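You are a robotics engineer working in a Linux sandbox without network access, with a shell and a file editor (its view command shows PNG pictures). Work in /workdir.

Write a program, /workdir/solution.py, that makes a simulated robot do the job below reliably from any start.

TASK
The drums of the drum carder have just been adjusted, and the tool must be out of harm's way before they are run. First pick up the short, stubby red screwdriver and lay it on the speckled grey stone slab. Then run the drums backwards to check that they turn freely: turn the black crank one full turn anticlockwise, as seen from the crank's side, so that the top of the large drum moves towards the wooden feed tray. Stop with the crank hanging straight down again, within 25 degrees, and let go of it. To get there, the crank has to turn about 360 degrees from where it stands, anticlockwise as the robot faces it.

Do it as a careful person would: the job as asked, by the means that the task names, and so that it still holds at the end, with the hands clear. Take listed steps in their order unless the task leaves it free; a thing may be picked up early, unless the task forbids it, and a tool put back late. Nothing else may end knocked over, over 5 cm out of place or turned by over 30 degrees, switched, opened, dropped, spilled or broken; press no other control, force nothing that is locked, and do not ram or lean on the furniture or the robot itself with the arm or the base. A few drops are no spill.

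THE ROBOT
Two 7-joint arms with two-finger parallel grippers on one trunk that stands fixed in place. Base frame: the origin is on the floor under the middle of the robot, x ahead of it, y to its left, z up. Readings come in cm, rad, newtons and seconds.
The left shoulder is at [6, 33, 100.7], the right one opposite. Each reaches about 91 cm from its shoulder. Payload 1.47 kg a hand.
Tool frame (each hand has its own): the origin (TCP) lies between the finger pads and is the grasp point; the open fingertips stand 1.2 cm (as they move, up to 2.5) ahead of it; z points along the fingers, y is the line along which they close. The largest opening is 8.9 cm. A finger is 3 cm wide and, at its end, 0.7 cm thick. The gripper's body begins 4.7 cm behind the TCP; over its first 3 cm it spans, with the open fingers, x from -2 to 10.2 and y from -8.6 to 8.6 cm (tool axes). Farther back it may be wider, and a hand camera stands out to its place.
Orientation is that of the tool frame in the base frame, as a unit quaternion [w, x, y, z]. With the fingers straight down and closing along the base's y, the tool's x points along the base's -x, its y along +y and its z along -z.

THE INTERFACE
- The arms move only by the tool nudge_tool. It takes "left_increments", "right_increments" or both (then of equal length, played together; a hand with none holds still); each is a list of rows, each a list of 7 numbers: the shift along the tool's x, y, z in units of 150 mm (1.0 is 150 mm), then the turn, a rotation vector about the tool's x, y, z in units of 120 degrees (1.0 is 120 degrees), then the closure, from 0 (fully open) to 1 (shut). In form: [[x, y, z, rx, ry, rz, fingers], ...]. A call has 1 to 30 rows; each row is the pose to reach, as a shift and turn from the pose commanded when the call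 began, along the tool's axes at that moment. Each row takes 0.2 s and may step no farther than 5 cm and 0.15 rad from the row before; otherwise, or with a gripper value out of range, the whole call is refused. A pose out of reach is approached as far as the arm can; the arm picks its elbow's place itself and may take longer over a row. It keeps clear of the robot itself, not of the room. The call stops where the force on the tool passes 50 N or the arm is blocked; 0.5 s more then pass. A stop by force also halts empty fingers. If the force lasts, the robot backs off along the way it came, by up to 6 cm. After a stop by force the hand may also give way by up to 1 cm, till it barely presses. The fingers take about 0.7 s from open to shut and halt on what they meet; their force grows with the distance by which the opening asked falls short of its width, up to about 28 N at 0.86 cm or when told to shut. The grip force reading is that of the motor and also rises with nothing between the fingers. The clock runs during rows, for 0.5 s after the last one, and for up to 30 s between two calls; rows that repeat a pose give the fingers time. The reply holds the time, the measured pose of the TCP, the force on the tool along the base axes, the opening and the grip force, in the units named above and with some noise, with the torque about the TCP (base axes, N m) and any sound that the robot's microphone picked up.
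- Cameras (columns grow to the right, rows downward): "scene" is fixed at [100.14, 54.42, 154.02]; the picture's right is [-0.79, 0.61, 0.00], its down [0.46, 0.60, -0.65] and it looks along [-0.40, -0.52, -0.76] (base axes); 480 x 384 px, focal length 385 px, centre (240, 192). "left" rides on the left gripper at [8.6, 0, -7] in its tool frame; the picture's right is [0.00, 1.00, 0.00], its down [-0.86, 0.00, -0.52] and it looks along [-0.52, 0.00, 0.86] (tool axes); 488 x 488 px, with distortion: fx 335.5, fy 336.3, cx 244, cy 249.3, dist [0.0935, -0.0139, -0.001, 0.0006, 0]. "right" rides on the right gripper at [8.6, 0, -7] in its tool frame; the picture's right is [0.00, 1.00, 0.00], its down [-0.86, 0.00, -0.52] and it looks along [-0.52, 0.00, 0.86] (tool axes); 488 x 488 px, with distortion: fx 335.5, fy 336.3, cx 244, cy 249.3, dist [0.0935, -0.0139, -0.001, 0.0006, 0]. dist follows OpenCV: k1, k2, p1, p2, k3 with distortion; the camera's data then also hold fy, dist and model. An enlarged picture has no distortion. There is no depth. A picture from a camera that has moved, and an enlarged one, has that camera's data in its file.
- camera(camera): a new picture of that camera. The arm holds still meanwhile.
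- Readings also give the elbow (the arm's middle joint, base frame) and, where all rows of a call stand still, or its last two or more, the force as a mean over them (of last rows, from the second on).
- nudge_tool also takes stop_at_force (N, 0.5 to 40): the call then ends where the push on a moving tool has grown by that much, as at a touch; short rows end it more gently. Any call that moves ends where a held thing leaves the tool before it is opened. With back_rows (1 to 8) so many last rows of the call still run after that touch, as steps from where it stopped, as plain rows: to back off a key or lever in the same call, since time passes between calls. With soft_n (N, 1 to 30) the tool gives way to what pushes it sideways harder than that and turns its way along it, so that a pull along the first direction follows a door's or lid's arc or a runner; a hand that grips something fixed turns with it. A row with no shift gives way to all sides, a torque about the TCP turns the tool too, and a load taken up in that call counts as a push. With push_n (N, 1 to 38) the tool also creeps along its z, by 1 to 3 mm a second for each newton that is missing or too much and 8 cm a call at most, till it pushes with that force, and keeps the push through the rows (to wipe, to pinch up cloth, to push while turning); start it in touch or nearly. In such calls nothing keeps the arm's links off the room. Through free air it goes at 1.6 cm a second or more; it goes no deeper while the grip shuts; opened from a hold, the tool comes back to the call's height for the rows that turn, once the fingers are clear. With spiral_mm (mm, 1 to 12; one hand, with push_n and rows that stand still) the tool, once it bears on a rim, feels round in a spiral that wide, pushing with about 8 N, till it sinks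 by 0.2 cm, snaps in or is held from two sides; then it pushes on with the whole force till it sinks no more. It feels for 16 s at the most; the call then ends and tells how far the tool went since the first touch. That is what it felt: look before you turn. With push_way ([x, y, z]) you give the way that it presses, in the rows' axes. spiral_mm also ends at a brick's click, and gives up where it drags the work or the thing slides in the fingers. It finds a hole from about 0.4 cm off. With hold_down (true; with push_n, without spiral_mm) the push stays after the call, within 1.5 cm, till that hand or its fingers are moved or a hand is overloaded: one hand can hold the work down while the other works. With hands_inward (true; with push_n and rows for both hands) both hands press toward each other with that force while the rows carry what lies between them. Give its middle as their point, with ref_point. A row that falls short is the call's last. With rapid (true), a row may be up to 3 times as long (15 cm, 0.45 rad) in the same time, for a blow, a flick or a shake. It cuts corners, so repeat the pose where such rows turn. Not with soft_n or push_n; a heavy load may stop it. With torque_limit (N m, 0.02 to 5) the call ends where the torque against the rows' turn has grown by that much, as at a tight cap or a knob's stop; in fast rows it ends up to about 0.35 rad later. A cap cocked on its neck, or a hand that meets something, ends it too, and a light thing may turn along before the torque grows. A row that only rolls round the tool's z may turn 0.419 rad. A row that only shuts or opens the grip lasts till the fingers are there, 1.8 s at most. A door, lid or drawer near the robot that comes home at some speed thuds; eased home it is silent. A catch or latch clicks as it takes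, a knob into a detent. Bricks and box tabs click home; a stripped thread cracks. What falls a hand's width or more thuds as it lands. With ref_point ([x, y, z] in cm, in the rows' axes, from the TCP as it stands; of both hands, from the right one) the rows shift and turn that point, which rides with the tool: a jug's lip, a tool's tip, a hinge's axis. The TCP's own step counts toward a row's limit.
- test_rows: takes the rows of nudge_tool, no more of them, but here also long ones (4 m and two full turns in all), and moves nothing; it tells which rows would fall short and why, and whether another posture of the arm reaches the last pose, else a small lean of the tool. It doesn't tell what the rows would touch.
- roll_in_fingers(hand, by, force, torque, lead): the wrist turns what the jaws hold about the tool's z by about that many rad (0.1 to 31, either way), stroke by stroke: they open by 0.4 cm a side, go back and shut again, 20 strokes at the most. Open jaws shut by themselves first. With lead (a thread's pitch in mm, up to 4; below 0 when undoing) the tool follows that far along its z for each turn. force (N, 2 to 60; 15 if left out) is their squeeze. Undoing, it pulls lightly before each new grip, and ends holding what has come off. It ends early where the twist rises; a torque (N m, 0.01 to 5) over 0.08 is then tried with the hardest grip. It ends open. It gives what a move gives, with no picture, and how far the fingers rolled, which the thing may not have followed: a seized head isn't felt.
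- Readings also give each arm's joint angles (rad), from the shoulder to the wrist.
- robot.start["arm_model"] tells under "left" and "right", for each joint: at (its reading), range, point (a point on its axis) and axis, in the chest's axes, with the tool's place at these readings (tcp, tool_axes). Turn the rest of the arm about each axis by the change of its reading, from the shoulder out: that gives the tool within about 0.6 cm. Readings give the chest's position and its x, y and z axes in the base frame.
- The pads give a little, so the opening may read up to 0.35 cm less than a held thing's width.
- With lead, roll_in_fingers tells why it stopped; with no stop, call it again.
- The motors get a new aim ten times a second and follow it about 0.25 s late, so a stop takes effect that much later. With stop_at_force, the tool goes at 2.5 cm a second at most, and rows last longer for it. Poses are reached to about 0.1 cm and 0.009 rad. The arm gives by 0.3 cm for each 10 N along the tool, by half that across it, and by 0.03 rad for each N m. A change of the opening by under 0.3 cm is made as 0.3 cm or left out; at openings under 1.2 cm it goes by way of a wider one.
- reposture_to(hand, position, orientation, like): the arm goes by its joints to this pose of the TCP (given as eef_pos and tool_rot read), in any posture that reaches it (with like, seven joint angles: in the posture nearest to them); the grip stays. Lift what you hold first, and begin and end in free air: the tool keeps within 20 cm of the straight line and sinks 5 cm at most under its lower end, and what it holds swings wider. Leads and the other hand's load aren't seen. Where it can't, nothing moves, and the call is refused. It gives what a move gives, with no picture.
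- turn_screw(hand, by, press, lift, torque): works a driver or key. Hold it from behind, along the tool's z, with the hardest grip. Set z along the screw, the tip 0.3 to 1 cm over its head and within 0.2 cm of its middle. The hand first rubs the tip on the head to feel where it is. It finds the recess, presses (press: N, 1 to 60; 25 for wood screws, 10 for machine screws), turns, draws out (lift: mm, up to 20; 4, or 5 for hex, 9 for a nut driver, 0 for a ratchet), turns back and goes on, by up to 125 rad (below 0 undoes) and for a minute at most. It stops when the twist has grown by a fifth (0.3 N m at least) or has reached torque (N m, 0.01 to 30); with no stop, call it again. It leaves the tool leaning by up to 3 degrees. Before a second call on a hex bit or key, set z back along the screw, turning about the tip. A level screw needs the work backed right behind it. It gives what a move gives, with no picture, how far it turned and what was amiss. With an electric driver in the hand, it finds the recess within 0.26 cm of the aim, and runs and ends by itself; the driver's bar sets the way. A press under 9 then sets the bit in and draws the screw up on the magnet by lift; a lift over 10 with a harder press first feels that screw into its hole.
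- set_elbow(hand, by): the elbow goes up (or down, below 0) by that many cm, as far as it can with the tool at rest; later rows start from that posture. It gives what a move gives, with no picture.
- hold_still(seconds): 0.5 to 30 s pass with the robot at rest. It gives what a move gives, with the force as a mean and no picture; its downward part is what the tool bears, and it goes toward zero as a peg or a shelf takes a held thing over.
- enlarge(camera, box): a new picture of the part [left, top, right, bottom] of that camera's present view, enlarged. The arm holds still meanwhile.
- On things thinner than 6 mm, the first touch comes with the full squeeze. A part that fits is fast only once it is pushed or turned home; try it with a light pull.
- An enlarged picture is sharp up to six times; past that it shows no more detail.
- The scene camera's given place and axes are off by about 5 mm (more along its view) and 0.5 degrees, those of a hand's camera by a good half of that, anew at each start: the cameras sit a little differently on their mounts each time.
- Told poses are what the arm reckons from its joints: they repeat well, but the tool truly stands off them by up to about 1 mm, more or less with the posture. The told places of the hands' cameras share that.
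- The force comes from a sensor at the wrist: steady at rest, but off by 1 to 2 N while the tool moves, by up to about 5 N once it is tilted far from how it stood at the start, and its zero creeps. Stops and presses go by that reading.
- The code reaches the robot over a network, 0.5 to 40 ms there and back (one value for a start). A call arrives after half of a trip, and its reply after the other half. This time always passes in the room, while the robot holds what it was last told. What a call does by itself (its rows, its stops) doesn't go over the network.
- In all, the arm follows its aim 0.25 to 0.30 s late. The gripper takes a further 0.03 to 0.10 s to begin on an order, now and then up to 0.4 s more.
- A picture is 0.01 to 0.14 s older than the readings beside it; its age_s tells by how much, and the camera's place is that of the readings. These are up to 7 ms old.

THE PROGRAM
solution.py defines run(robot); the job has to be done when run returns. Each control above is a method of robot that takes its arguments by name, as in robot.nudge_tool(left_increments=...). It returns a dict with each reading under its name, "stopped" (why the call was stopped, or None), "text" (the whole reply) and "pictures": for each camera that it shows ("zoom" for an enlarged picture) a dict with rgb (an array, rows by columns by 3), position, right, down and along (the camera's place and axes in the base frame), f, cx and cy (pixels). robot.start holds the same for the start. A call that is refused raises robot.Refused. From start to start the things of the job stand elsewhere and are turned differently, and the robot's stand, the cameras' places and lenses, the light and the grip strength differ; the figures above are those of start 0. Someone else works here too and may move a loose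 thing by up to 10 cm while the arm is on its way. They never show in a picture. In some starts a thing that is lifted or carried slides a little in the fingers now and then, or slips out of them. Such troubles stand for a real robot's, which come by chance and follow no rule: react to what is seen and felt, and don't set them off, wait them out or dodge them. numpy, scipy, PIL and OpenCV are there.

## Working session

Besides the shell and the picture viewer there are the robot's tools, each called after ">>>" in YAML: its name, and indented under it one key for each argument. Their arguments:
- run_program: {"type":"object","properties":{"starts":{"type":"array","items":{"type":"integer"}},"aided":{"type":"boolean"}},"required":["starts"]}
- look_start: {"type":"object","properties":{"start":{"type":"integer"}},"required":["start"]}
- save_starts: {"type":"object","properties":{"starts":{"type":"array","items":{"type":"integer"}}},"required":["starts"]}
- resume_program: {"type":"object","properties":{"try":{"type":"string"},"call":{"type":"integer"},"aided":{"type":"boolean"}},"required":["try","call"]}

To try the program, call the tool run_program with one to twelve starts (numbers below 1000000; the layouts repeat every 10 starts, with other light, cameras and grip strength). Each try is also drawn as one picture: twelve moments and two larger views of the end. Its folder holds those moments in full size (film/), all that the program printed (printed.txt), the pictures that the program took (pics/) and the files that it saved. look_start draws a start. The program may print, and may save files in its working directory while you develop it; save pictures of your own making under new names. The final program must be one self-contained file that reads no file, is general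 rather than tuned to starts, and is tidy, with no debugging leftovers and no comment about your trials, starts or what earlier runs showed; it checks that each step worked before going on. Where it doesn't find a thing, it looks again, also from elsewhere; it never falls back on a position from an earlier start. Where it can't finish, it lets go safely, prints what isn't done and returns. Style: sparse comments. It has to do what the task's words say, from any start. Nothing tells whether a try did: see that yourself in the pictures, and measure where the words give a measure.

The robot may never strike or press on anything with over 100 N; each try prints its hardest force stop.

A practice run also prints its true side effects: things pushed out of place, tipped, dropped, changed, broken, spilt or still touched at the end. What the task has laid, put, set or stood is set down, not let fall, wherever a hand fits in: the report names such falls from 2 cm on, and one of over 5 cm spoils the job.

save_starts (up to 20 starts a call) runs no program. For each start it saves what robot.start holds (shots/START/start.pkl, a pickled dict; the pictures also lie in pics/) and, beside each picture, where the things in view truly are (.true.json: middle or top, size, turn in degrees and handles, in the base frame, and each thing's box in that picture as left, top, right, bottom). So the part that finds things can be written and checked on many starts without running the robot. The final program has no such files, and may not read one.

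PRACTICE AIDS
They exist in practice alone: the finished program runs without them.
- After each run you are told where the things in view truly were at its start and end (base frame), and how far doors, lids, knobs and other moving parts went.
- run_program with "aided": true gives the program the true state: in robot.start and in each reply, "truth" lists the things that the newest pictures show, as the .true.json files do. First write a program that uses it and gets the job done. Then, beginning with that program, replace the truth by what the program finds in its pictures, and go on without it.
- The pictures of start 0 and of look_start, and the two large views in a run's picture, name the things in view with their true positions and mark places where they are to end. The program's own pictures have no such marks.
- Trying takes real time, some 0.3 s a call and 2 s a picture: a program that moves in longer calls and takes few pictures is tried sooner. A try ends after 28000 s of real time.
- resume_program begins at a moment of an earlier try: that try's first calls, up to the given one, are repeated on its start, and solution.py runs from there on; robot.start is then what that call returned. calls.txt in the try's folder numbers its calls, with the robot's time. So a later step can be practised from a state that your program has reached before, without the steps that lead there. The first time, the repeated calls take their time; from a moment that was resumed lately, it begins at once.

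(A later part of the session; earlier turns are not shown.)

>>> run_program:
  starts: [10,11,12,13,14,15,16,19]
  aided: true

```text
start 10: the program ran to its end; ended at 22 s after 8 calls; force stops 0; side effects: none; picture: runs/017_start10/film.png
truly, at the start (base frame, cm): stubby screwdriver middle [80.3, -9.9, 85.9], turned 135.0 degrees; granite slab middle [72.4, 27.5, 80.8], turned 11.0 degrees; crank middle [52.3, -15.7, 87.0], turned to 0.0 degrees (shut 0.0, open 360.0); crank side rear block screw middle [53.8, -20.1, 93.2], turned to -0.0 degrees (shut 0.0, open 360.0); crank side bearing block middle [55.1, -18.7, 91.1], slid to -0.08 (shut -0.2, open 0.4); yellow hold-down lever middle [46.6, -29.7, 88.8], turned to 0.0 degrees (shut 0.0, open 90.0); hold-down jaw middle [48.6, -27.7, 87.9], slid to -0.01 (shut -0.1, open 0.2); crank side front block screw middle [59.0, -14.9, 93.2], turned to -0.0 degrees (shut 0.0, open 360.0); crank grip middle [47.5, -12.9, 79.8], turned to 0.0 degrees (shut 0.0, open 360.0); rear cap screw middle [63.5, -10.3, 92.9], turned to -0.0 degrees (shut 0.0, open 360.0); ink pad middle [36.1, 26.9, 80.8], turned 135.0 degrees; fibre guard middle [64.8, -11.4, 92.9], slid to 0.0 (shut 0.0, open 0.8); fibre guard screw middle [64.8, -11.5, 92.8], turned to -0.0 degrees (shut 0.0, open 360.0); large drum middle [64.7, -27.5, 90.0], turned to 0.0 degrees (shut 0.0, open 360.0); front cap screw middle [68.3, -5.4, 92.9], turned to -0.0 degrees (shut 0.0, open 360.0); sponge middle [51.6, 38.9, 81.6]
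truly, at the end (base frame, cm): stubby screwdriver middle [80.3, -9.9, 85.9], turned 135.0 degrees; granite slab middle [72.4, 27.5, 80.8], turned 11.0 degrees; crank middle [52.3, -15.7, 87.0], turned to 0.0 degrees (shut 0.0, open 360.0); crank side rear block screw middle [53.8, -20.1, 93.2], turned to -0.0 degrees (shut 0.0, open 360.0); yellow hold-down lever middle [46.6, -29.7, 88.8], turned to 0.0 degrees (shut 0.0, open 90.0); crank side bearing block middle [55.1, -18.7, 91.1], slid to -0.08 (shut -0.2, open 0.4); hold-down jaw middle [48.6, -27.7, 87.9], slid to -0.01 (shut -0.1, open 0.2); large drum middle [64.7, -27.5, 90.0], turned to 0.0 degrees (shut 0.0, open 360.0); crank side front block screw middle [59.0, -14.9, 93.2], turned to -0.0 degrees (shut 0.0, open 360.0); pulley side bearing block middle [74.0, -37.7, 91.1], slid to 0.01 (shut -0.2, open 0.4); fibre guard middle [64.8, -11.4, 92.9], slid to 0.0 (shut 0.0, open 0.8); fibre guard screw middle [64.8, -11.5, 92.8], turned to -0.0 degrees (shut 0.0, open 360.0); rear cap screw middle [63.5, -10.3, 92.9], turned to -0.0 degrees (shut 0.0, open 360.0); sponge middle [51.6, 38.9, 81.6]; drum carder middle [70.8, -21.8, 87.7], turned 135.0 degrees; small drum middle [75.3, -18.7, 88.9], turned to 0.0 degrees (shut 0.0, open 360.0)
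truly, parts that move: crank turns from 0 (shut) to 360 (open) degrees: 0 at the start, 0 to 0 on the way, 0 at the end; crank side rear block screw turns from 0 (shut) to 360 (open) degrees: -0 at the start, -0 to -0 on the way, -0 at the end; crank side bearing block slides from -2 (shut) to 4 (open) mm: -0.8 at the start, -0.8 to -0.8 on the way, -0.8 at the end; yellow hold-down lever turns from 0 (shut) to 90 (open) degrees: 0 at the start, 0 to 0 on the way, 0 at the end; hold-down jaw slides from -1 (shut) to 2 (open) mm: -0.1 at the start, -0.1 to -0.1 on the way, -0.1 at the end; crank side front block screw turns from 0 (shut) to 360 (open) degrees: -0 at the start, -0 to -0 on the way, -0 at the end; crank grip turns from 0 (shut) to 360 (open) degrees: 0 at the start, 0 to 0 on the way, 0 at the end; rear cap screw turns from 0 (shut) to 360 (open) degrees: -0 at the start, -0 to -0 on the way, -0 at the end
Not done: lay the screwdriver on the slab; turn the crank once anticlockwise (the screwdriver lies where the fingers cannot get at it).

start 11: the program ran to its end; ended at 83 s after 56 calls; force stops 0; side effects: none; picture: runs/017_start11/film.png
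truly, at the start (base frame, cm): stubby screwdriver middle [76.8, 0.7, 85.9], turned 135.0 degrees; granite slab middle [70.2, 39.1, 80.8], turned 76.0 degrees; crank middle [48.7, -5.1, 87.0], turned to 0.0 degrees (shut 0.0, open 360.0); crank side rear block screw middle [50.2, -9.5, 93.2], turned to -0.0 degrees (shut 0.0, open 360.0); yellow hold-down lever middle [43.1, -19.1, 88.8], turned to 0.0 degrees (shut 0.0, open 90.0); hold-down jaw middle [45.1, -17.1, 87.9], slid to -0.01 (shut -0.1, open 0.2); crank side bearing block middle [51.6, -8.1, 91.1], slid to -0.08 (shut -0.2, open 0.4); crank side front block screw middle [55.4, -4.3, 93.2], turned to -0.0 degrees (shut 0.0, open 360.0); large drum middle [61.2, -16.9, 90.0], turned to 0.0 degrees (shut 0.0, open 360.0); rear cap screw middle [60.0, 0.4, 92.9], turned to -0.0 degrees (shut 0.0, open 360.0); fibre guard screw middle [61.3, -0.9, 92.8], turned to -0.0 degrees (shut 0.0, open 360.0); fibre guard middle [61.3, -0.8, 92.9], slid to 0.0 (shut 0.0, open 0.8); crank grip middle [44.0, -2.3, 79.8], turned to 0.0 degrees (shut 0.0, open 360.0); drum carder middle [67.3, -11.2, 87.7], turned 135.0 degrees; pulley side bearing block middle [70.4, -27.1, 91.1], slid to 0.01 (shut -0.2, open 0.4); small drum middle [71.8, -8.1, 88.9], turned to 0.0 degrees (shut 0.0, open 360.0)
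truly, at the end (base frame, cm): stubby screwdriver middle [79.6, 39.7, 82.9], turned 110.0 degrees; granite slab middle [79.1, 39.7, 80.8], turned 74.0 degrees; crank middle [48.8, -5.1, 87.0], turned to 0.0 degrees (shut 0.0, open 360.0); pulley side rear block screw middle [69.2, -28.4, 93.2], turned to -0.0 degrees (shut 0.0, open 360.0); pulley side bearing block middle [70.4, -27.1, 91.1], slid to 0.01 (shut -0.2, open 0.4); yellow hold-down lever middle [43.1, -19.1, 88.8], turned to 0.0 degrees (shut 0.0, open 90.0); large drum middle [61.2, -16.9, 90.0], turned to 0.0 degrees (shut 0.0, open 360.0); pulley side front block screw middle [74.4, -23.2, 93.2], turned to -0.0 degrees (shut 0.0, open 360.0); hold-down jaw middle [45.1, -17.1, 87.9], slid to -0.01 (shut -0.1, open 0.2); crank side bearing block middle [51.6, -8.1, 91.1], slid to -0.08 (shut -0.2, open 0.4); crank side front block screw middle [55.4, -4.3, 93.2], turned to -0.0 degrees (shut 0.0, open 360.0); sponge middle [48.1, 49.5, 81.6]; fibre guard middle [61.3, -0.8, 92.9], slid to 0.0 (shut 0.0, open 0.8); drum carder middle [67.3, -11.2, 87.7], turned 135.0 degrees; ink pad middle [32.5, 37.5, 80.8], turned 135.0 degrees; small drum middle [71.8, -8.1, 88.9], turned to 0.0 degrees (shut 0.0, open 360.0)
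truly, parts that move: crank turns from 0 (shut) to 360 (open) degrees: 0 at the start, 0 to 0 on the way, 0 at the end; crank side rear block screw turns from 0 (shut) to 360 (open) degrees: -0 at the start, -0 to -0 on the way, -0 at the end; yellow hold-down lever turns from 0 (shut) to 90 (open) degrees: 0 at the start, 0 to 0 on the way, 0 at the end; hold-down jaw slides from -1 (shut) to 2 (open) mm: -0.1 at the start, -0.1 to -0.1 on the way, -0.1 at the end; crank side bearing block slides from -2 (shut) to 4 (open) mm: -0.8 at the start, -0.8 to -0.8 on the way, -0.8 at the end; crank side front block screw turns from 0 (shut) to 360 (open) degrees: -0 at the start, -0 to -0 on the way, -0 at the end; large drum turns from 0 (shut) to 360 (open) degrees: 0 at the start, 0 to 0 on the way, 0 at the end; rear cap screw turns from 0 (shut) to 360 (open) degrees: -0 at the start, -0 to -0 on the way, -0 at the end

start 12: the program ran to its end; ended at 79 s after 53 calls; force stops 0; side effects: none; picture: runs/017_start12/film.png
truly, at the start (base frame, cm): stubby screwdriver middle [73.2, -9.9, 85.9], turned 135.0 degrees; granite slab middle [54.6, 14.3, 80.8], turned 3.0 degrees; crank middle [45.2, -15.7, 87.0], turned to 0.0 degrees (shut 0.0, open 360.0); crank side rear block screw middle [46.7, -20.1, 93.2], turned to -0.0 degrees (shut 0.0, open 360.0); yellow hold-down lever middle [39.6, -29.7, 88.8], turned to 0.0 degrees (shut 0.0, open 90.0); crank side bearing block middle [48.0, -18.7, 91.1], slid to -0.08 (shut -0.2, open 0.4); hold-down jaw middle [41.5, -27.7, 87.9], slid to -0.01 (shut -0.1, open 0.2); crank side front block screw middle [51.9, -14.9, 93.2], turned to -0.0 degrees (shut 0.0, open 360.0); large drum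 middle [57.6, -27.5, 90.0], turned to 0.0 degrees (shut 0.0, open 360.0); rear cap screw middle [56.5, -10.3, 92.9], turned to -0.0 degrees (shut 0.0, open 360.0); fibre guard middle [57.8, -11.4, 92.9], slid to 0.0 (shut 0.0, open 0.8); fibre guard screw middle [57.8, -11.5, 92.8], turned to -0.0 degrees (shut 0.0, open 360.0); crank grip middle [40.5, -12.9, 79.8], turned to 0.0 degrees (shut 0.0, open 360.0); front cap screw middle [61.2, -5.4, 92.9], turned to -0.0 degrees (shut 0.0, open 360.0); drum carder middle [63.8, -21.8, 87.7], turned 135.0 degrees; small drum middle [68.2, -18.7, 88.9], turned to 0.0 degrees (shut 0.0, open 360.0)
truly, at the end (base frame, cm): stubby screwdriver middle [52.1, 15.8, 82.9], turned 134.0 degrees; granite slab middle [54.6, 14.3, 80.8], turned 3.0 degrees; crank middle [45.2, -15.7, 87.0], turned to 0.1 degrees (shut 0.0, open 360.0); crank side rear block screw middle [46.7, -20.1, 93.2], turned to 0.0 degrees (shut 0.0, open 360.0); pulley side rear block screw middle [65.7, -39.0, 93.2], turned to 0.0 degrees (shut 0.0, open 360.0); large drum middle [57.6, -27.5, 90.0], turned to 0.1 degrees (shut 0.0, open 360.0); crank side front block screw middle [51.9, -14.9, 93.2], turned to 0.0 degrees (shut 0.0, open 360.0); crank side bearing block middle [48.0, -18.7, 91.1], slid to -0.08 (shut -0.2, open 0.4); pulley side bearing block middle [66.9, -37.7, 91.1], slid to 0.01 (shut -0.2, open 0.4); yellow hold-down lever middle [39.6, -29.7, 88.8], turned to 0.0 degrees (shut 0.0, open 90.0); hold-down jaw middle [41.5, -27.7, 87.9], slid to -0.01 (shut -0.1, open 0.2); fibre guard middle [57.8, -11.4, 92.9], slid to 0.0 (shut 0.0, open 0.8); fibre guard screw middle [57.8, -11.5, 92.8], turned to 0.0 degrees (shut 0.0, open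 360.0); rear cap screw middle [56.5, -10.3, 92.9], turned to 0.0 degrees (shut 0.0, open 360.0); small drum middle [68.2, -18.7, 88.9], turned to 0.0 degrees (shut 0.0, open 360.0); drum carder middle [63.8, -21.8, 87.7], turned 135.0 degrees
truly, parts that move: crank turns from 0 (shut) to 360 (open) degrees: 0 at the start, 0 to 0.1 on the way, 0.1 at the end; crank side rear block screw turns from 0 (shut) to 360 (open) degrees: -0 at the start, -0 to -0 on the way, 0 at the end; yellow hold-down lever turns from 0 (shut) to 90 (open) degrees: 0 at the start, 0 to 0 on the way, 0 at the end; crank side bearing block slides from -2 (shut) to 4 (open) mm: -0.8 at the start, -0.8 to -0.8 on the way, -0.8 at the end; hold-down jaw slides from -1 (shut) to 2 (open) mm: -0.1 at the start, -0.1 to -0.1 on the way, -0.1 at the end; crank side front block screw turns from 0 (shut) to 360 (open) degrees: -0 at the start, -0 to -0 on the way, 0 at the end; large drum turns from 0 (shut) to 360 (open) degrees: 0 at the start, 0 to 0.1 on the way, 0.1 at the end; rear cap screw turns from 0 (shut) to 360 (open) degrees: -0 at the start, -0 to -0 on the way, 0 at the end

start 13: the program ran to its end; ended at 114 s after 72 calls; force stops 0; side effects: stubby screwdriver was dropped, not set down; stubby screwdriver was let fall 8 cm into its place; picture: runs/017_start13/film.png
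truly, at the start (base frame, cm): stubby screwdriver middle [80.3, -2.8, 85.9], turned 135.0 degrees; granite slab middle [59.8, 20.3, 80.8], turned 3.0 degrees; crank middle [52.3, -8.6, 87.0], turned to 0.0 degrees (shut 0.0, open 360.0); yellow hold-down lever middle [46.6, -22.7, 88.8], turned to 0.0 degrees (shut 0.0, open 90.0); crank side rear block screw middle [53.8, -13.0, 93.2], turned to -0.0 degrees (shut 0.0, open 360.0); hold-down jaw middle [48.6, -20.6, 87.9], slid to -0.01 (shut -0.1, open 0.2); crank side bearing block middle [55.1, -11.6, 91.1], slid to -0.08 (shut -0.2, open 0.4); crank side front block screw middle [59.0, -7.8, 93.2], turned to -0.0 degrees (shut 0.0, open 360.0); crank grip middle [47.5, -5.8, 79.8], turned to 0.0 degrees (shut 0.0, open 360.0); large drum middle [64.7, -20.4, 90.0], turned to 0.0 degrees (shut 0.0, open 360.0); rear cap screw middle [63.5, -3.2, 92.9], turned to -0.0 degrees (shut 0.0, open 360.0); fibre guard middle [64.8, -4.3, 92.9], slid to 0.0 (shut 0.0, open 0.8); fibre guard screw middle [64.8, -4.5, 92.8], turned to -0.0 degrees (shut 0.0, open 360.0); ink pad middle [36.1, 34.0, 80.8], turned 135.0 degrees; front cap screw middle [68.3, 1.7, 92.9], turned to -0.0 degrees (shut 0.0, open 360.0); drum carder middle [70.8, -14.7, 87.7], turned 135.0 degrees
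truly, at the end (base frame, cm): stubby screwdriver middle [63.4, 17.7, 82.9], turned 136.0 degrees; granite slab middle [59.8, 20.3, 80.8], turned 3.0 degrees; crank middle [52.3, -8.6, 87.0], turned to 0.1 degrees (shut 0.0, open 360.0); yellow hold-down lever middle [46.6, -22.7, 88.8], turned to 0.0 degrees (shut 0.0, open 90.0); hold-down jaw middle [48.6, -20.6, 87.9], slid to -0.01 (shut -0.1, open 0.2); large drum middle [64.7, -20.4, 90.0], turned to 0.1 degrees (shut 0.0, open 360.0); crank side bearing block middle [55.1, -11.6, 91.1], slid to -0.08 (shut -0.2, open 0.4); pulley side bearing block middle [74.0, -30.6, 91.1], slid to 0.01 (shut -0.2, open 0.4); crank side front block screw middle [59.0, -7.8, 93.2], turned to 0.0 degrees (shut 0.0, open 360.0); sponge middle [51.6, 46.0, 81.6]; fibre guard middle [64.8, -4.3, 92.9], slid to 0.0 (shut 0.0, open 0.8); ink pad middle [36.1, 34.0, 80.8], turned 135.0 degrees; drum carder middle [70.8, -14.7, 87.7], turned 135.0 degrees; small drum middle [75.3, -11.7, 88.9], turned to 0.0 degrees (shut 0.0, open 360.0)
truly, parts that move: crank turns from 0 (shut) to 360 (open) degrees: 0 at the start, 0 to 0.1 on the way, 0.1 at the end; yellow hold-down lever turns from 0 (shut) to 90 (open) degrees: 0 at the start, 0 to 0 on the way, 0 at the end; crank side rear block screw turns from 0 (shut) to 360 (open) degrees: -0 at the start, -0 to -0 on the way, 0 at the end; hold-down jaw slides from -1 (shut) to 2 (open) mm: -0.1 at the start, -0.1 to -0.1 on the way, -0.1 at the end; crank side bearing block slides from -2 (shut) to 4 (open) mm: -0.8 at the start, -0.8 to -0.8 on the way, -0.8 at the end; crank side front block screw turns from 0 (shut) to 360 (open) degrees: -0 at the start, -0 to -0 on the way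, 0 at the end; crank grip turns from 0 (shut) to 360 (open) degrees: 0 at the start, 0 to 0 on the way, 0 at the end; large drum turns from 0 (shut) to 360 (open) degrees: 0 at the start, 0 to 0.1 on the way, 0.1 at the end

start 14: the program ran to its end; ended at 68 s after 46 calls; force stops 0; side effects: none; picture: runs/017_start14/film.png
truly, at the start (base frame, cm): stubby screwdriver middle [80.3, -2.8, 85.9], turned 135.0 degrees; granite slab middle [81.2, 38.9, 80.8], turned 39.0 degrees; crank middle [52.3, -8.6, 87.0], turned to 0.0 degrees (shut 0.0, open 360.0); crank side rear block screw middle [53.8, -13.0, 93.2], turned to -0.0 degrees (shut 0.0, open 360.0); yellow hold-down lever middle [46.6, -22.7, 88.8], turned to 0.0 degrees (shut 0.0, open 90.0); crank side bearing block middle [55.1, -11.6, 91.1], slid to -0.08 (shut -0.2, open 0.4); hold-down jaw middle [48.6, -20.6, 87.9], slid to -0.01 (shut -0.1, open 0.2); crank side front block screw middle [59.0, -7.8, 93.2], turned to -0.0 degrees (shut 0.0, open 360.0); rear cap screw middle [63.5, -3.2, 92.9], turned to -0.0 degrees (shut 0.0, open 360.0); fibre guard middle [64.8, -4.3, 92.9], slid to 0.0 (shut 0.0, open 0.8); fibre guard screw middle [64.8, -4.5, 92.8], turned to -0.0 degrees (shut 0.0, open 360.0); crank grip middle [47.5, -5.8, 79.8], turned to 0.0 degrees (shut 0.0, open 360.0); large drum middle [64.7, -20.4, 90.0], turned to 0.0 degrees (shut 0.0, open 360.0); ink pad middle [36.1, 34.0, 80.8], turned 135.0 degrees; front cap screw middle [68.3, 1.7, 92.9], turned to -0.0 degrees (shut 0.0, open 360.0); drum carder middle [70.8, -14.7, 87.7], turned 135.0 degrees
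truly, at the end (base frame, cm): stubby screwdriver middle [81.1, 37.1, 82.9], turned 118.0 degrees; granite slab middle [81.2, 38.9, 80.8], turned 39.0 degrees; crank middle [52.3, -8.6, 87.0], turned to 0.0 degrees (shut 0.0, open 360.0); yellow hold-down lever middle [46.6, -22.7, 88.8], turned to 0.0 degrees (shut 0.0, open 90.0); hold-down jaw middle [48.6, -20.6, 87.9], slid to -0.01 (shut -0.1, open 0.2); large drum middle [64.7, -20.4, 90.0], turned to 0.0 degrees (shut 0.0, open 360.0); crank side bearing block middle [55.1, -11.6, 91.1], slid to -0.08 (shut -0.2, open 0.4); pulley side bearing block middle [74.0, -30.6, 91.1], slid to 0.01 (shut -0.2, open 0.4); sponge middle [51.6, 46.0, 81.6]; fibre guard middle [64.8, -4.3, 92.9], slid to -0.0 (shut 0.0, open 0.8); ink pad middle [36.1, 34.0, 80.8], turned 135.0 degrees; drum carder middle [70.8, -14.7, 87.7], turned 135.0 degrees; small drum middle [75.3, -11.7, 88.9], turned to 0.0 degrees (shut 0.0, open 360.0)
truly, parts that move: crank turns from 0 (shut) to 360 (open) degrees: 0 at the start, 0 to 0 on the way, 0 at the end; crank side rear block screw turns from 0 (shut) to 360 (open) degrees: -0 at the start, -0 to -0 on the way, -0 at the end; yellow hold-down lever turns from 0 (shut) to 90 (open) degrees: 0 at the start, 0 to 0 on the way, 0 at the end; crank side bearing block slides from -2 (shut) to 4 (open) mm: -0.8 at the start, -0.8 to -0.8 on the way, -0.8 at the end; hold-down jaw slides from -1 (shut) to 2 (open) mm: -0.1 at the start, -0.1 to -0.1 on the way, -0.1 at the end; crank side front block screw turns from 0 (shut) to 360 (open) degrees: -0 at the start, -0 to -0 on the way, -0 at the end; rear cap screw turns from 0 (shut) to 360 (open) degrees: -0 at the start, -0 to -0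 on the way, -0 at the end; fibre guard slides from 0 (shut) to 8 (open) mm: 0 at the start, 0 to 0 on the way, -0 at the end

start 15: the program ran to its end; ended at 151 s after 110 calls; force stops 0; side effects: stubby screwdriver was dropped, not set down; stubby screwdriver was let fall 6 cm into its place; picture: runs/017_start15/film.png
truly, at the start (base frame, cm): stubby screwdriver middle [73.2, -9.9, 85.9], turned 135.0 degrees; granite slab middle [50.2, 12.0, 80.8], turned 138.0 degrees; crank middle [45.2, -15.7, 87.0], turned to 0.0 degrees (shut 0.0, open 360.0); crank side rear block screw middle [46.7, -20.1, 93.2], turned to -0.0 degrees (shut 0.0, open 360.0); yellow hold-down lever middle [39.6, -29.7, 88.8], turned to 0.0 degrees (shut 0.0, open 90.0); crank side bearing block middle [48.0, -18.7, 91.1], slid to -0.08 (shut -0.2, open 0.4); hold-down jaw middle [41.5, -27.7, 87.9], slid to -0.01 (shut -0.1, open 0.2); crank side front block screw middle [51.9, -14.9, 93.2], turned to -0.0 degrees (shut 0.0, open 360.0); large drum middle [57.6, -27.5, 90.0], turned to 0.0 degrees (shut 0.0, open 360.0); rear cap screw middle [56.5, -10.3, 92.9], turned to -0.0 degrees (shut 0.0, open 360.0); fibre guard middle [57.8, -11.4, 92.9], slid to 0.0 (shut 0.0, open 0.8); fibre guard screw middle [57.8, -11.5, 92.8], turned to -0.0 degrees (shut 0.0, open 360.0); front cap screw middle [61.2, -5.4, 92.9], turned to -0.0 degrees (shut 0.0, open 360.0); crank grip middle [40.5, -12.9, 79.8], turned to 0.0 degrees (shut 0.0, open 360.0); ink pad middle [29.0, 26.9, 80.8], turned 135.0 degrees; drum carder middle [63.8, -21.8, 87.7], turned 135.0 degrees
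truly, at the end (base frame, cm): stubby screwdriver middle [53.2, 9.3, 82.9], turned 131.0 degrees; granite slab middle [50.2, 12.0, 80.8], turned 138.0 degrees; crank middle [45.2, -15.7, 87.0], turned to 0.1 degrees (shut 0.0, open 360.0); crank side rear block screw middle [46.7, -20.1, 93.2], turned to 0.0 degrees (shut 0.0, open 360.0); pulley side rear block screw middle [65.7, -39.0, 93.2], turned to 0.0 degrees (shut 0.0, open 360.0); large drum middle [57.6, -27.5, 90.0], turned to 0.1 degrees (shut 0.0, open 360.0); crank side front block screw middle [51.9, -14.9, 93.2], turned to 0.0 degrees (shut 0.0, open 360.0); crank side bearing block middle [48.0, -18.7, 91.1], slid to -0.08 (shut -0.2, open 0.4); pulley side bearing block middle [66.9, -37.7, 91.1], slid to 0.01 (shut -0.2, open 0.4); pulley side front block screw middle [70.8, -33.8, 93.2], turned to 0.0 degrees (shut 0.0, open 360.0); yellow hold-down lever middle [39.6, -29.7, 88.8], turned to 0.0 degrees (shut 0.0, open 90.0); hold-down jaw middle [41.5, -27.7, 87.9], slid to -0.01 (shut -0.1, open 0.2); fibre guard middle [57.8, -11.4, 92.9], slid to 0.0 (shut 0.0, open 0.8); fibre guard screw middle [57.8, -11.5, 92.8], turned to 0.0 degrees (shut 0.0, open 360.0); rear cap screw middle [56.5, -10.3, 92.9], turned to 0.0 degrees (shut 0.0, open 360.0); small drum middle [68.2, -18.7, 88.9], turned to 0.0 degrees (shut 0.0, open 360.0)
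truly, parts that move: crank turns from 0 (shut) to 360 (open) degrees: 0 at the start, 0 to 0.1 on the way, 0.1 at the end; crank side rear block screw turns from 0 (shut) to 360 (open) degrees: -0 at the start, -0 to -0 on the way, 0 at the end; yellow hold-down lever turns from 0 (shut) to 90 (open) degrees: 0 at the start, 0 to 0 on the way, 0 at the end; crank side bearing block slides from -2 (shut) to 4 (open) mm: -0.8 at the start, -0.8 to -0.8 on the way, -0.8 at the end; hold-down jaw slides from -1 (shut) to 2 (open) mm: -0.1 at the start, -0.1 to -0.1 on the way, -0.1 at the end; crank side front block screw turns from 0 (shut) to 360 (open) degrees: -0 at the start, -0 to -0 on the way, 0 at the end; large drum turns from 0 (shut) to 360 (open) degrees: 0 at the start, 0 to 0.1 on the way, 0.1 at the end; rear cap screw turns from 0 (shut) to 360 (open) degrees: -0 at the start, -0 to -0 on the way, 0 at the end
Not done: lay the screwdriver on the slab; turn the crank once anticlockwise (no clear place on the slab was found).

start 16: the program ran to its end; ended at 76 s after 54 calls; force stops 0; side effects: stubby screwdriver was dropped, not set down; stubby screwdriver was let fall 7 cm into its place; picture: runs/017_start16/film.png
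truly, at the start (base frame, cm): stubby screwdriver middle [73.2, -9.9, 85.9], turned 135.0 degrees; granite slab middle [47.1, 14.2, 80.8], turned -42.0 degrees; crank middle [45.2, -15.7, 87.0], turned to 0.0 degrees (shut 0.0, open 360.0); crank side rear block screw middle [46.7, -20.1, 93.2], turned to -0.0 degrees (shut 0.0, open 360.0); yellow hold-down lever middle [39.6, -29.7, 88.8], turned to 0.0 degrees (shut 0.0, open 90.0); crank side bearing block middle [48.0, -18.7, 91.1], slid to -0.08 (shut -0.2, open 0.4); hold-down jaw middle [41.5, -27.7, 87.9], slid to -0.01 (shut -0.1, open 0.2); crank side front block screw middle [51.9, -14.9, 93.2], turned to -0.0 degrees (shut 0.0, open 360.0); large drum middle [57.6, -27.5, 90.0], turned to 0.0 degrees (shut 0.0, open 360.0); fibre guard screw middle [57.8, -11.5, 92.8], turned to -0.0 degrees (shut 0.0, open 360.0); fibre guard middle [57.8, -11.4, 92.9], slid to 0.0 (shut 0.0, open 0.8); rear cap screw middle [56.5, -10.3, 92.9], turned to -0.0 degrees (shut 0.0, open 360.0); front cap screw middle [61.2, -5.4, 92.9], turned to -0.0 degrees (shut 0.0, open 360.0); ink pad middle [29.0, 26.9, 80.8], turned 135.0 degrees; pulley side bearing block middle [66.9, -37.7, 91.1], slid to 0.01 (shut -0.2, open 0.4); drum carder middle [63.8, -21.8, 87.7], turned 135.0 degrees
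truly, at the end (base frame, cm): stubby screwdriver middle [52.1, 14.8, 82.9], turned 136.0 degrees; granite slab middle [47.1, 14.2, 80.8], turned -42.0 degrees; crank middle [45.2, -15.7, 87.0], turned to 0.0 degrees (shut 0.0, open 360.0); crank side rear block screw middle [46.7, -20.1, 93.2], turned to 0.0 degrees (shut 0.0, open 360.0); pulley side rear block screw middle [65.7, -39.0, 93.2], turned to 0.0 degrees (shut 0.0, open 360.0); large drum middle [57.6, -27.5, 90.0], turned to 0.0 degrees (shut 0.0, open 360.0); crank side front block screw middle [51.9, -14.9, 93.2], turned to 0.0 degrees (shut 0.0, open 360.0); crank side bearing block middle [48.0, -18.7, 91.1], slid to -0.08 (shut -0.2, open 0.4); pulley side bearing block middle [66.9, -37.7, 91.1], slid to 0.01 (shut -0.2, open 0.4); pulley side front block screw middle [70.8, -33.8, 93.2], turned to 0.0 degrees (shut 0.0, open 360.0); yellow hold-down lever middle [39.6, -29.7, 88.8], turned to 0.0 degrees (shut 0.0, open 90.0); hold-down jaw middle [41.5, -27.7, 87.9], slid to -0.01 (shut -0.1, open 0.2); fibre guard middle [57.8, -11.4, 92.9], slid to 0.0 (shut 0.0, open 0.8); fibre guard screw middle [57.8, -11.5, 92.8], turned to 0.0 degrees (shut 0.0, open 360.0); rear cap screw middle [56.5, -10.3, 92.9], turned to 0.0 degrees (shut 0.0, open 360.0); small drum middle [68.2, -18.7, 88.9], turned to 0.0 degrees (shut 0.0, open 360.0)
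truly, parts that move: crank turns from 0 (shut) to 360 (open) degrees: 0 at the start, 0 to 0 on the way, 0 at the end; crank side rear block screw turns from 0 (shut) to 360 (open) degrees: -0 at the start, -0 to -0 on the way, 0 at the end; yellow hold-down lever turns from 0 (shut) to 90 (open) degrees: 0 at the start, 0 to 0 on the way, 0 at the end; crank side bearing block slides from -2 (shut) to 4 (open) mm: -0.8 at the start, -0.8 to -0.8 on the way, -0.8 at the end; hold-down jaw slides from -1 (shut) to 2 (open) mm: -0.1 at the start, -0.1 to -0.1 on the way, -0.1 at the end; crank side front block screw turns from 0 (shut) to 360 (open) degrees: -0 at the start, -0 to -0 on the way, 0 at the end; large drum turns from 0 (shut) to 360 (open) degrees: 0 at the start, 0 to 0 on the way, 0 at the end; fibre guard screw turns from 0 (shut) to 360 (open) degrees: -0 at the start, -0 to -0 on the way, 0 at the end
Not done: lay the screwdriver on the slab; turn the crank once anticlockwise (no clear place on the slab was found).

start 19: the program ran to its end; ended at 92 s after 66 calls; force stops 0; side effects: none; picture: runs/017_start19/film.png
truly, at the start (base frame, cm): stubby screwdriver middle [83.8, -6.3, 85.9], turned 135.0 degrees; granite slab middle [80.4, 30.9, 80.8], turned -20.0 degrees; crank middle [55.8, -12.2, 87.0], turned to 0.0 degrees (shut 0.0, open 360.0); crank side rear block screw middle [57.3, -16.5, 93.2], turned to -0.0 degrees (shut 0.0, open 360.0); yellow hold-down lever middle [50.2, -26.2, 88.8], turned to 0.0 degrees (shut 0.0, open 90.0); crank side bearing block middle [58.6, -15.2, 91.1], slid to -0.08 (shut -0.2, open 0.4); hold-down jaw middle [52.1, -24.1, 87.9], slid to -0.01 (shut -0.1, open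 0.2); crank side front block screw middle [62.5, -11.3, 93.2], turned to -0.0 degrees (shut 0.0, open 360.0); ink pad middle [39.6, 30.4, 80.8], turned 135.0 degrees; crank grip middle [51.1, -9.3, 79.8], turned to 0.0 degrees (shut 0.0, open 360.0); rear cap screw middle [67.1, -6.7, 92.9], turned to -0.0 degrees (shut 0.0, open 360.0); fibre guard middle [68.4, -7.9, 92.9], slid to 0.0 (shut 0.0, open 0.8); fibre guard screw middle [68.4, -8.0, 92.8], turned to -0.0 degrees (shut 0.0, open 360.0); large drum middle [68.2, -23.9, 90.0], turned to 0.0 degrees (shut 0.0, open 360.0); sponge middle [55.2, 42.4, 81.6]; front cap screw middle [71.8, -1.9, 92.9], turned to -0.0 degrees (shut 0.0, open 360.0)
truly, at the end (base frame, cm): stubby screwdriver middle [83.3, 31.0, 82.9], turned 178.0 degrees; granite slab middle [80.4, 30.9, 80.8], turned -20.0 degrees; crank middle [55.8, -12.2, 87.0], turned to 0.0 degrees (shut 0.0, open 360.0); yellow hold-down lever middle [50.2, -26.2, 88.8], turned to 0.0 degrees (shut 0.0, open 90.0); crank side rear block screw middle [57.3, -16.5, 93.2], turned to 0.0 degrees (shut 0.0, open 360.0); hold-down jaw middle [52.1, -24.1, 87.9], slid to -0.01 (shut -0.1, open 0.2); crank side bearing block middle [58.6, -15.2, 91.1], slid to -0.08 (shut -0.2, open 0.4); large drum middle [68.2, -23.9, 90.0], turned to 0.0 degrees (shut 0.0, open 360.0); crank side front block screw middle [62.5, -11.3, 93.2], turned to 0.0 degrees (shut 0.0, open 360.0); pulley side bearing block middle [77.5, -34.2, 91.1], slid to 0.01 (shut -0.2, open 0.4); sponge middle [55.2, 42.4, 81.6]; fibre guard middle [68.4, -7.9, 92.9], slid to 0.0 (shut 0.0, open 0.8); ink pad middle [39.6, 30.4, 80.8], turned 135.0 degrees; drum carder middle [74.4, -18.3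, 87.7], turned 135.0 degrees; small drum middle [78.8, -15.2, 88.9], turned to 0.0 degrees (shut 0.0, open 360.0)
truly, parts that move: crank turns from 0 (shut) to 360 (open) degrees: 0 at the start, 0 to 0 on the way, 0 at the end; crank side rear block screw turns from 0 (shut) to 360 (open) degrees: -0 at the start, -0 to -0 on the way, 0 at the end; yellow hold-down lever turns from 0 (shut) to 90 (open) degrees: 0 at the start, 0 to 0 on the way, 0 at the end; crank side bearing block slides from -2 (shut) to 4 (open) mm: -0.8 at the start, -0.8 to -0.8 on the way, -0.8 at the end; hold-down jaw slides from -1 (shut) to 2 (open) mm: -0.1 at the start, -0.1 to -0.1 on the way, -0.1 at the end; crank side front block screw turns from 0 (shut) to 360 (open) degrees: -0 at the start, -0 to -0 on the way, 0 at the end; crank grip turns from 0 (shut) to 360 (open) degrees: 0 at the start, 0 to 0 on the way, 0 at the end; rear cap screw turns from 0 (shut) to 360 (open) degrees: -0 at the start, -0 to -0 on the way, 0 at the end
```

```bash
cd /workdir && python3 summ.py 017; echo; cut -c1-250 runs/017_start10/log.txt; echo; grep -v '^   [0-9]' runs/017_start16/log.txt | cut -c1-220
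```

```text
017_start10 slab(72.4, 27.5) @15.35 23.46 4.5 y315.1 None draw:F Not done: lay the screwdriver on the slab; turn the crank once anticlockwise (the screwdriver lies where the fingers cannot get at it).
017_start11 slab(70.2, 39.1) @15.42 23.28 5.93 y315.0 G[-4.4 w1.7 s1 -3.2 [19. 5. 0.] hold 0.94 sc 6.40] STOP[25.2  the force on the tool chang] pick lay_: Slipped() @-10.87 32.73 1.33 y335.4 G[-4.4 w2.3 s1 -3.0 [23. 0. 0.] hold 0.99 sc 6.50] STOP[47.9  the force on the tool chang] pick:F @-10.92 32.75 1.33 y335.1 G[1.5 w4.6 s1 3.2 [ 0. -15. 3.] hold 0.65 sc 6.11] slab(79.1, 39.7) pick lay_ 
017_start12 slab(54.6, 14.3) @15.43 23.28 5.93 y315.0 G[-4.4 w1.7 s1 -3.2 [19. 5. -0.] hold 0.91 sc 6.40] pick:F @21.49 22.56 5.93 y313.7 G[-4.4 w1.7 s1 -2.8 [37. 11. -0.] hold 0.43 sc 5.89] pick lay_: Slipped() @12.9 24.99 5.93 y316.5 G[-4.4 w1.3 s1 -3.0 [ 15. -16. -2.] hold 0.82 sc 5.06] pick noslab lay_ 
017_start13 slab(59.8, 20.3) @15.44 23.28 5.93 y315.4 G[-4.4 w1.7 s1 -2.9 [29. 6. -0.] hold 0.64 sc 6.12] pick:F @20.42 19.08 5.93 y315.3 None DR[left way [-5.05 4.36 0. ] draw @15.36 23.51 5.93 y315.3 G[-4.4 w1.7 s1 -2.9 [28. 4. -0.] hold 0.73 sc 6.13] pick lay_: Slipped() @13.92 23.48 5.93 y315.4 G[-4.4 w1.7 s1 -3.0 [22. 4. 0.] hold 0.90 sc 6.24] pick lay_: Slipped() @-11.61 23.94 2.93 y316.3 G[-4.4 w3.1 s1 -3.1 [23. 0. -0.] hold 0.98 sc 6.50] pick lay_ 
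017_start14 slab(81.2, 38.9) @15.42 23.28 5.93 y315.3 G[-4.4 w1.7 s1 -2.9 [29. 7. 0.] hold 0.63 sc 6.11] pick lay_: Slipped() @-0.11 40.58 1.33 y277.2 G[-4.4 w3.1 s1 -2.5 [52. 0. 16.] hold 0.72 sc 6.11] STOP[47.0  the force on the tool chang] pick noslab lay_ 
017_start15 slab(50.2, 12.0) @15.4 23.29 5.93 y315.2 G[-4.4 w1.7 s1 -3.2 [19. 5. -0.] hold 0.90 sc 6.40] pick:F @21.04 19.99 5.93 y317.9 G[-4.4 w1.7 s1 -2.4 [40. 25. -0.] hold 0.16 sc 4.90] DR[left way [-5.73 3.51 0. ] draw @15.33 23.54 5.93 y318.7 G[-4.4 w1.7 s1 -3.2 [19. 6. -0.] hold 0.92 sc 6.40] pick lay_: Slipped() @-13.77 23.57 2.93 y303.5 G[1.5 w4.6 s1 3.7 [23. 0. -0.] hold 0.99 sc 6.50] pick noslab STOP[91.6  the held thing left the too] lay_: Slipped() @-10.89 21.43 2.93 y305.7 G[-4.4 w2.3 s1 -3.2 [23. 0. 0.] hold 0.93 sc 6.50] pick notcarried STOP[113.0  the held thing left the too] lay_: Slipped() @-12.41 22.68 2.93 y310.6 G[1.5 w4.6 s1 3.8 [23. -0. -0.] hold 0.97 sc 6.50] pick noslab noslab noslab lay_: Unfinished('no clear place on the slab was found') Not done: lay the screwdriver on the slab; turn the crank once anticlockwise (no clear place on the slab was found).
017_start16 slab(47.1, 14.2) @15.42 23.3 5.93 y315.1 G[-4.4 w1.7 s1 -3.3 [19. 5. -0.] hold 0.90 sc 6.40] pick lay_: Slipped() @-17.11 25.85 2.93 y316.6 G[1.5 w4.6 s1 3.8 [23. 0. 0.] hold 0.96 sc 6.50] pick noslab noslab noslab noslab lay_: Unfinished('no clear place on the slab was found') Not done: lay the screwdriver on the slab; turn the crank once anticlockwise (no clear place on the slab was found).
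017_start19 slab(80.4, 30.9) @15.39 23.29 5.93 y315.0 G[-4.4 w1.7 s1 -2.8 [36. 8. 0.] hold 0.53 sc 5.68] pick lay_: Slipped() @-4. 37.93 1.33 y357.2 G[-4.4 w2.3 s1 -3.1 [23. 0. 0.] hold 0.96 sc 6.50] pick lay_ notcarried @-9.3 49.38 2.93 y357.8 G[-4.4 w3.1 s1 -2.9 [26. 0. 0.] hold 0.90 sc 6.47] pick lay_ 

fit_carder  -> (C[[ 53.12 -15.54  81.31] -44.79], ., 0.84)
fit_carder  -> (C[[ 53.22 -17.16  81.07] -40.20], ., 0.63)
fit_carder  -> (C[[ 55.05 -14.87  81.25] -52.75], ., 0.59)
slab_middle  -> [72.49 27.66 82.91]
   2.9 l n4 [ 37.82  10.33 118.69] err 0.06 w 8.88 F [0.2, 0.0, 0.1]  q [ 1.  -0.2 -0.3] 
   7.6 r n3 [ 36.16 -15.16 118.69] err 0.07 w 8.88 F [-0.2, -0.5, -0.2]  q [ 1.1 -0.4 -0.4] 
   14.6 l n14 [ 72.86   0.08 102.31] err 0.19 w 8.88 F [0.1, -0.1, 0.2]  q [0.2 0.5 0.2] 
view 1 left TRUE stubby [80.3, -9.9, 85.9] yaw 135.0 tilt 0 TRUE granit [72.4, 27.5, 80.8] yaw 11.0 tilt 0
fit_carder  -> (C[[ 52.98 -15.59  81.52] -45.02], ., 0.85)
fit_handle  -> (D[[80.42 -9.87 86.02] own [15.35 23.46  4.5 ] yaw 315.1 pitch -3.6], 0.10)
plan_grasp  -> None
draw_out  -> None
   20.9 l n14 [ 52.02  33.   118.69] err 0.12 w 8.88 F [0.1, 0.2, 0.0]  q [ 0.  -0.2 -0. ] 
   21.6 r n1 [ 52.02 -33.   118.69] err 0.06 w 8.88 F [0.1, -0.2, -0.1]  q [ 0.1 -0.2 -0.1] 

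fit_carder  -> (C[[ 45.96 -15.52  79.98] -45.14], ., 0.95)
slab_middle  -> [46.97 15.14 81.58]
view 1 left TRUE stubby [73.2, -9.9, 85.9] yaw 135.0 tilt 0 TRUE granit [47.1, 14.2, 80.8] yaw -42.0 tilt 0
fit_carder  -> (C[[ 45.93 -15.52  79.92] -44.98], ., 0.96)
fit_handle  -> (D[[73.3  -9.94 85.85] own [15.42 23.3   5.93] yaw 315.1 pitch 0.0], 0.13)
plan_grasp  -> G[-4.4 w1.7 s1 -3.3 [19.  5. -0.] hold 0.90 sc 6.40]
view 2 left TRUE stubby [73.2, -9.9, 85.9] yaw 135.0 tilt 0 TRUE granit [47.1, 14.2, 80.8] yaw -42.0 tilt 0
fit_handle  -> (D[[73.18 -9.87 85.85] own [15.28 23.26  5.93] yaw 315.4 pitch 0.0], 0.08)
view 3 left TRUE stubby [73.2, -9.9, 85.9] yaw 135.0 tilt 0 TRUE granit [47.1, 14.2, 80.8] yaw -42.0 tilt 0
fit_handle  -> (D[[73.22 -9.87 85.85] own [15.31 23.29  5.93] yaw 315.3 pitch 0.0], 0.12)
view 4 left TRUE stubby [73.2, -9.9, 85.9] yaw 135.0 tilt 0 TRUE granit [47.1, 14.2, 80.8] yaw -42.0 tilt 0
fit_handle  -> (D[[73.2  -9.83 85.85] own [15.28 23.3   5.93] yaw 315.1 pitch 0.0], 0.14)
pick_up  -> True
plan_laying  -> ([44.2  18.12 84.67], #, D[[46.97 15.14 82.91] own [-20.93  22.43   2.99] yaw 315.1 pitch 0.0])
FORCED DROP 0.8050388035623938 [-19.63  23.09  13.17]
lay_on_slab RAISED Slipped()
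view 5 left TRUE stubby [52.1, 14.8, 82.9] yaw 137.0 tilt 120 TRUE granit [47.1, 14.2, 80.8] yaw -42.0 tilt 0
fit_handle  -> (D[[52.1  14.86 82.85] own [-17.11  25.85   2.93] yaw 316.6 pitch 0.0], 0.11)
plan_grasp  -> G[1.5 w4.6 s1 3.8 [23.  0.  0.] hold 0.96 sc 6.50]
view 6 left TRUE stubby [52.1, 14.8, 82.9] yaw 137.0 tilt 120 TRUE granit [47.1, 14.2, 80.8] yaw -42.0 tilt 0
fit_handle  -> (D[[52.1  14.88 82.85] own [-17.12  25.87   2.93] yaw 317.2 pitch 0.0], 0.15)
view 7 left TRUE stubby [52.1, 14.8, 82.9] yaw 137.0 tilt 120 TRUE granit [47.1, 14.2, 80.8] yaw -42.0 tilt 0
fit_handle  -> (D[[52.09 14.9  82.85] own [-17.14  25.88   2.93] yaw 316.8 pitch 0.0], 0.12)
view 8 left TRUE stubby [52.1, 14.8, 82.9] yaw 137.0 tilt 120 TRUE granit [47.1, 14.2, 80.8] yaw -42.0 tilt 0
fit_handle  -> (D[[52.15 14.84 83.1 ] own [-17.06  25.88   3.18] yaw 317.0 pitch -2.0], 0.14)
pick_up  -> True
plan_laying  -> ([49.06 13.17 84.65], #, D[[46.97 15.14 82.91] own [-20.93  22.43   2.99] yaw 316.6 pitch 0.0])
view 9 left TRUE stubby [47.0, 15.0, 86.9] yaw 137.0 tilt 120 TRUE granit [47.1, 14.2, 80.8] yaw -42.0 tilt 0
slab_middle  -> [50.31 11.25 81.52]
LIED [57.02 17.25 81.52]
plan_laying  -> ([59.11 15.28 84.59], #, D[[57.02 17.25 82.85] own [-15.31  31.02   2.93] yaw 316.6 pitch 0.0])
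view 10 left TRUE stubby [57.2, 17.2, 86.9] yaw 137.0 tilt 120 TRUE granit [47.1, 14.2, 80.8] yaw -42.0 tilt 0
slab_middle  -> None
view 11 scene TRUE stubby [57.2, 17.2, 86.9] yaw 137.0 tilt 120 TRUE granit [47.1, 14.2, 80.8] yaw -42.0 tilt 0
slab_middle  -> None
view 12 left TRUE stubby [54.7, 19.4, 98.5] yaw 137.0 tilt 120 TRUE granit [47.1, 14.2, 80.8] yaw -42.0 tilt 0
slab_middle  -> [48.61 10.18 81.52]
plan_laying  -> ([50.7   8.2  84.59], #, D[[48.61 10.18 82.85] own [-16.27  20.07   2.93] yaw 316.6 pitch 0.0])
view 13 left TRUE stubby [48.5, 10.2, 86.9] yaw 136.0 tilt 120 TRUE granit [47.1, 14.2, 80.8] yaw -42.0 tilt 0
slab_middle  -> None
view 14 scene TRUE stubby [48.5, 10.2, 86.9] yaw 136.0 tilt 120 TRUE granit [47.1, 14.2, 80.8] yaw -42.0 tilt 0
slab_middle  -> [47.07 15.25 81.52]
plan_laying  -> ([49.16 13.28 84.59], #, D[[47.07 15.25 82.85] own [-20.94  22.57   2.93] yaw 316.6 pitch 0.0])
view 15 left TRUE stubby [47.1, 15.2, 86.9] yaw 137.0 tilt 120 TRUE granit [47.1, 14.2, 80.8] yaw -42.0 tilt 0
slab_middle  -> [49.86 10.99 81.52]
plan_laying  -> ([51.95  9.02 84.59], #, D[[49.86 10.99 82.85] own [-15.96  21.53   2.93] yaw 316.6 pitch 0.0])
view 16 left TRUE stubby [49.9, 10.9, 86.8] yaw 137.0 tilt 120 TRUE granit [47.1, 14.2, 80.8] yaw -42.0 tilt 0
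slab_middle  -> None
view 17 scene TRUE stubby [49.9, 10.9, 86.8] yaw 137.0 tilt 120 TRUE granit [47.1, 14.2, 80.8] yaw -42.0 tilt 0
slab_middle  -> [47.1  15.5  81.52]
plan_laying  -> ([49.19 13.52 84.59], #, D[[47.1  15.5  82.85] own [-21.09  22.77   2.93] yaw 316.6 pitch 0.0])
view 18 left TRUE stubby [47.1, 15.5, 86.8] yaw 137.0 tilt 120 TRUE granit [47.1, 14.2, 80.8] yaw -42.0 tilt 0
slab_middle  -> [50.83 10.17 81.52]
lay_on_slab RAISED Unfinished('no clear place on the slab was found')
```

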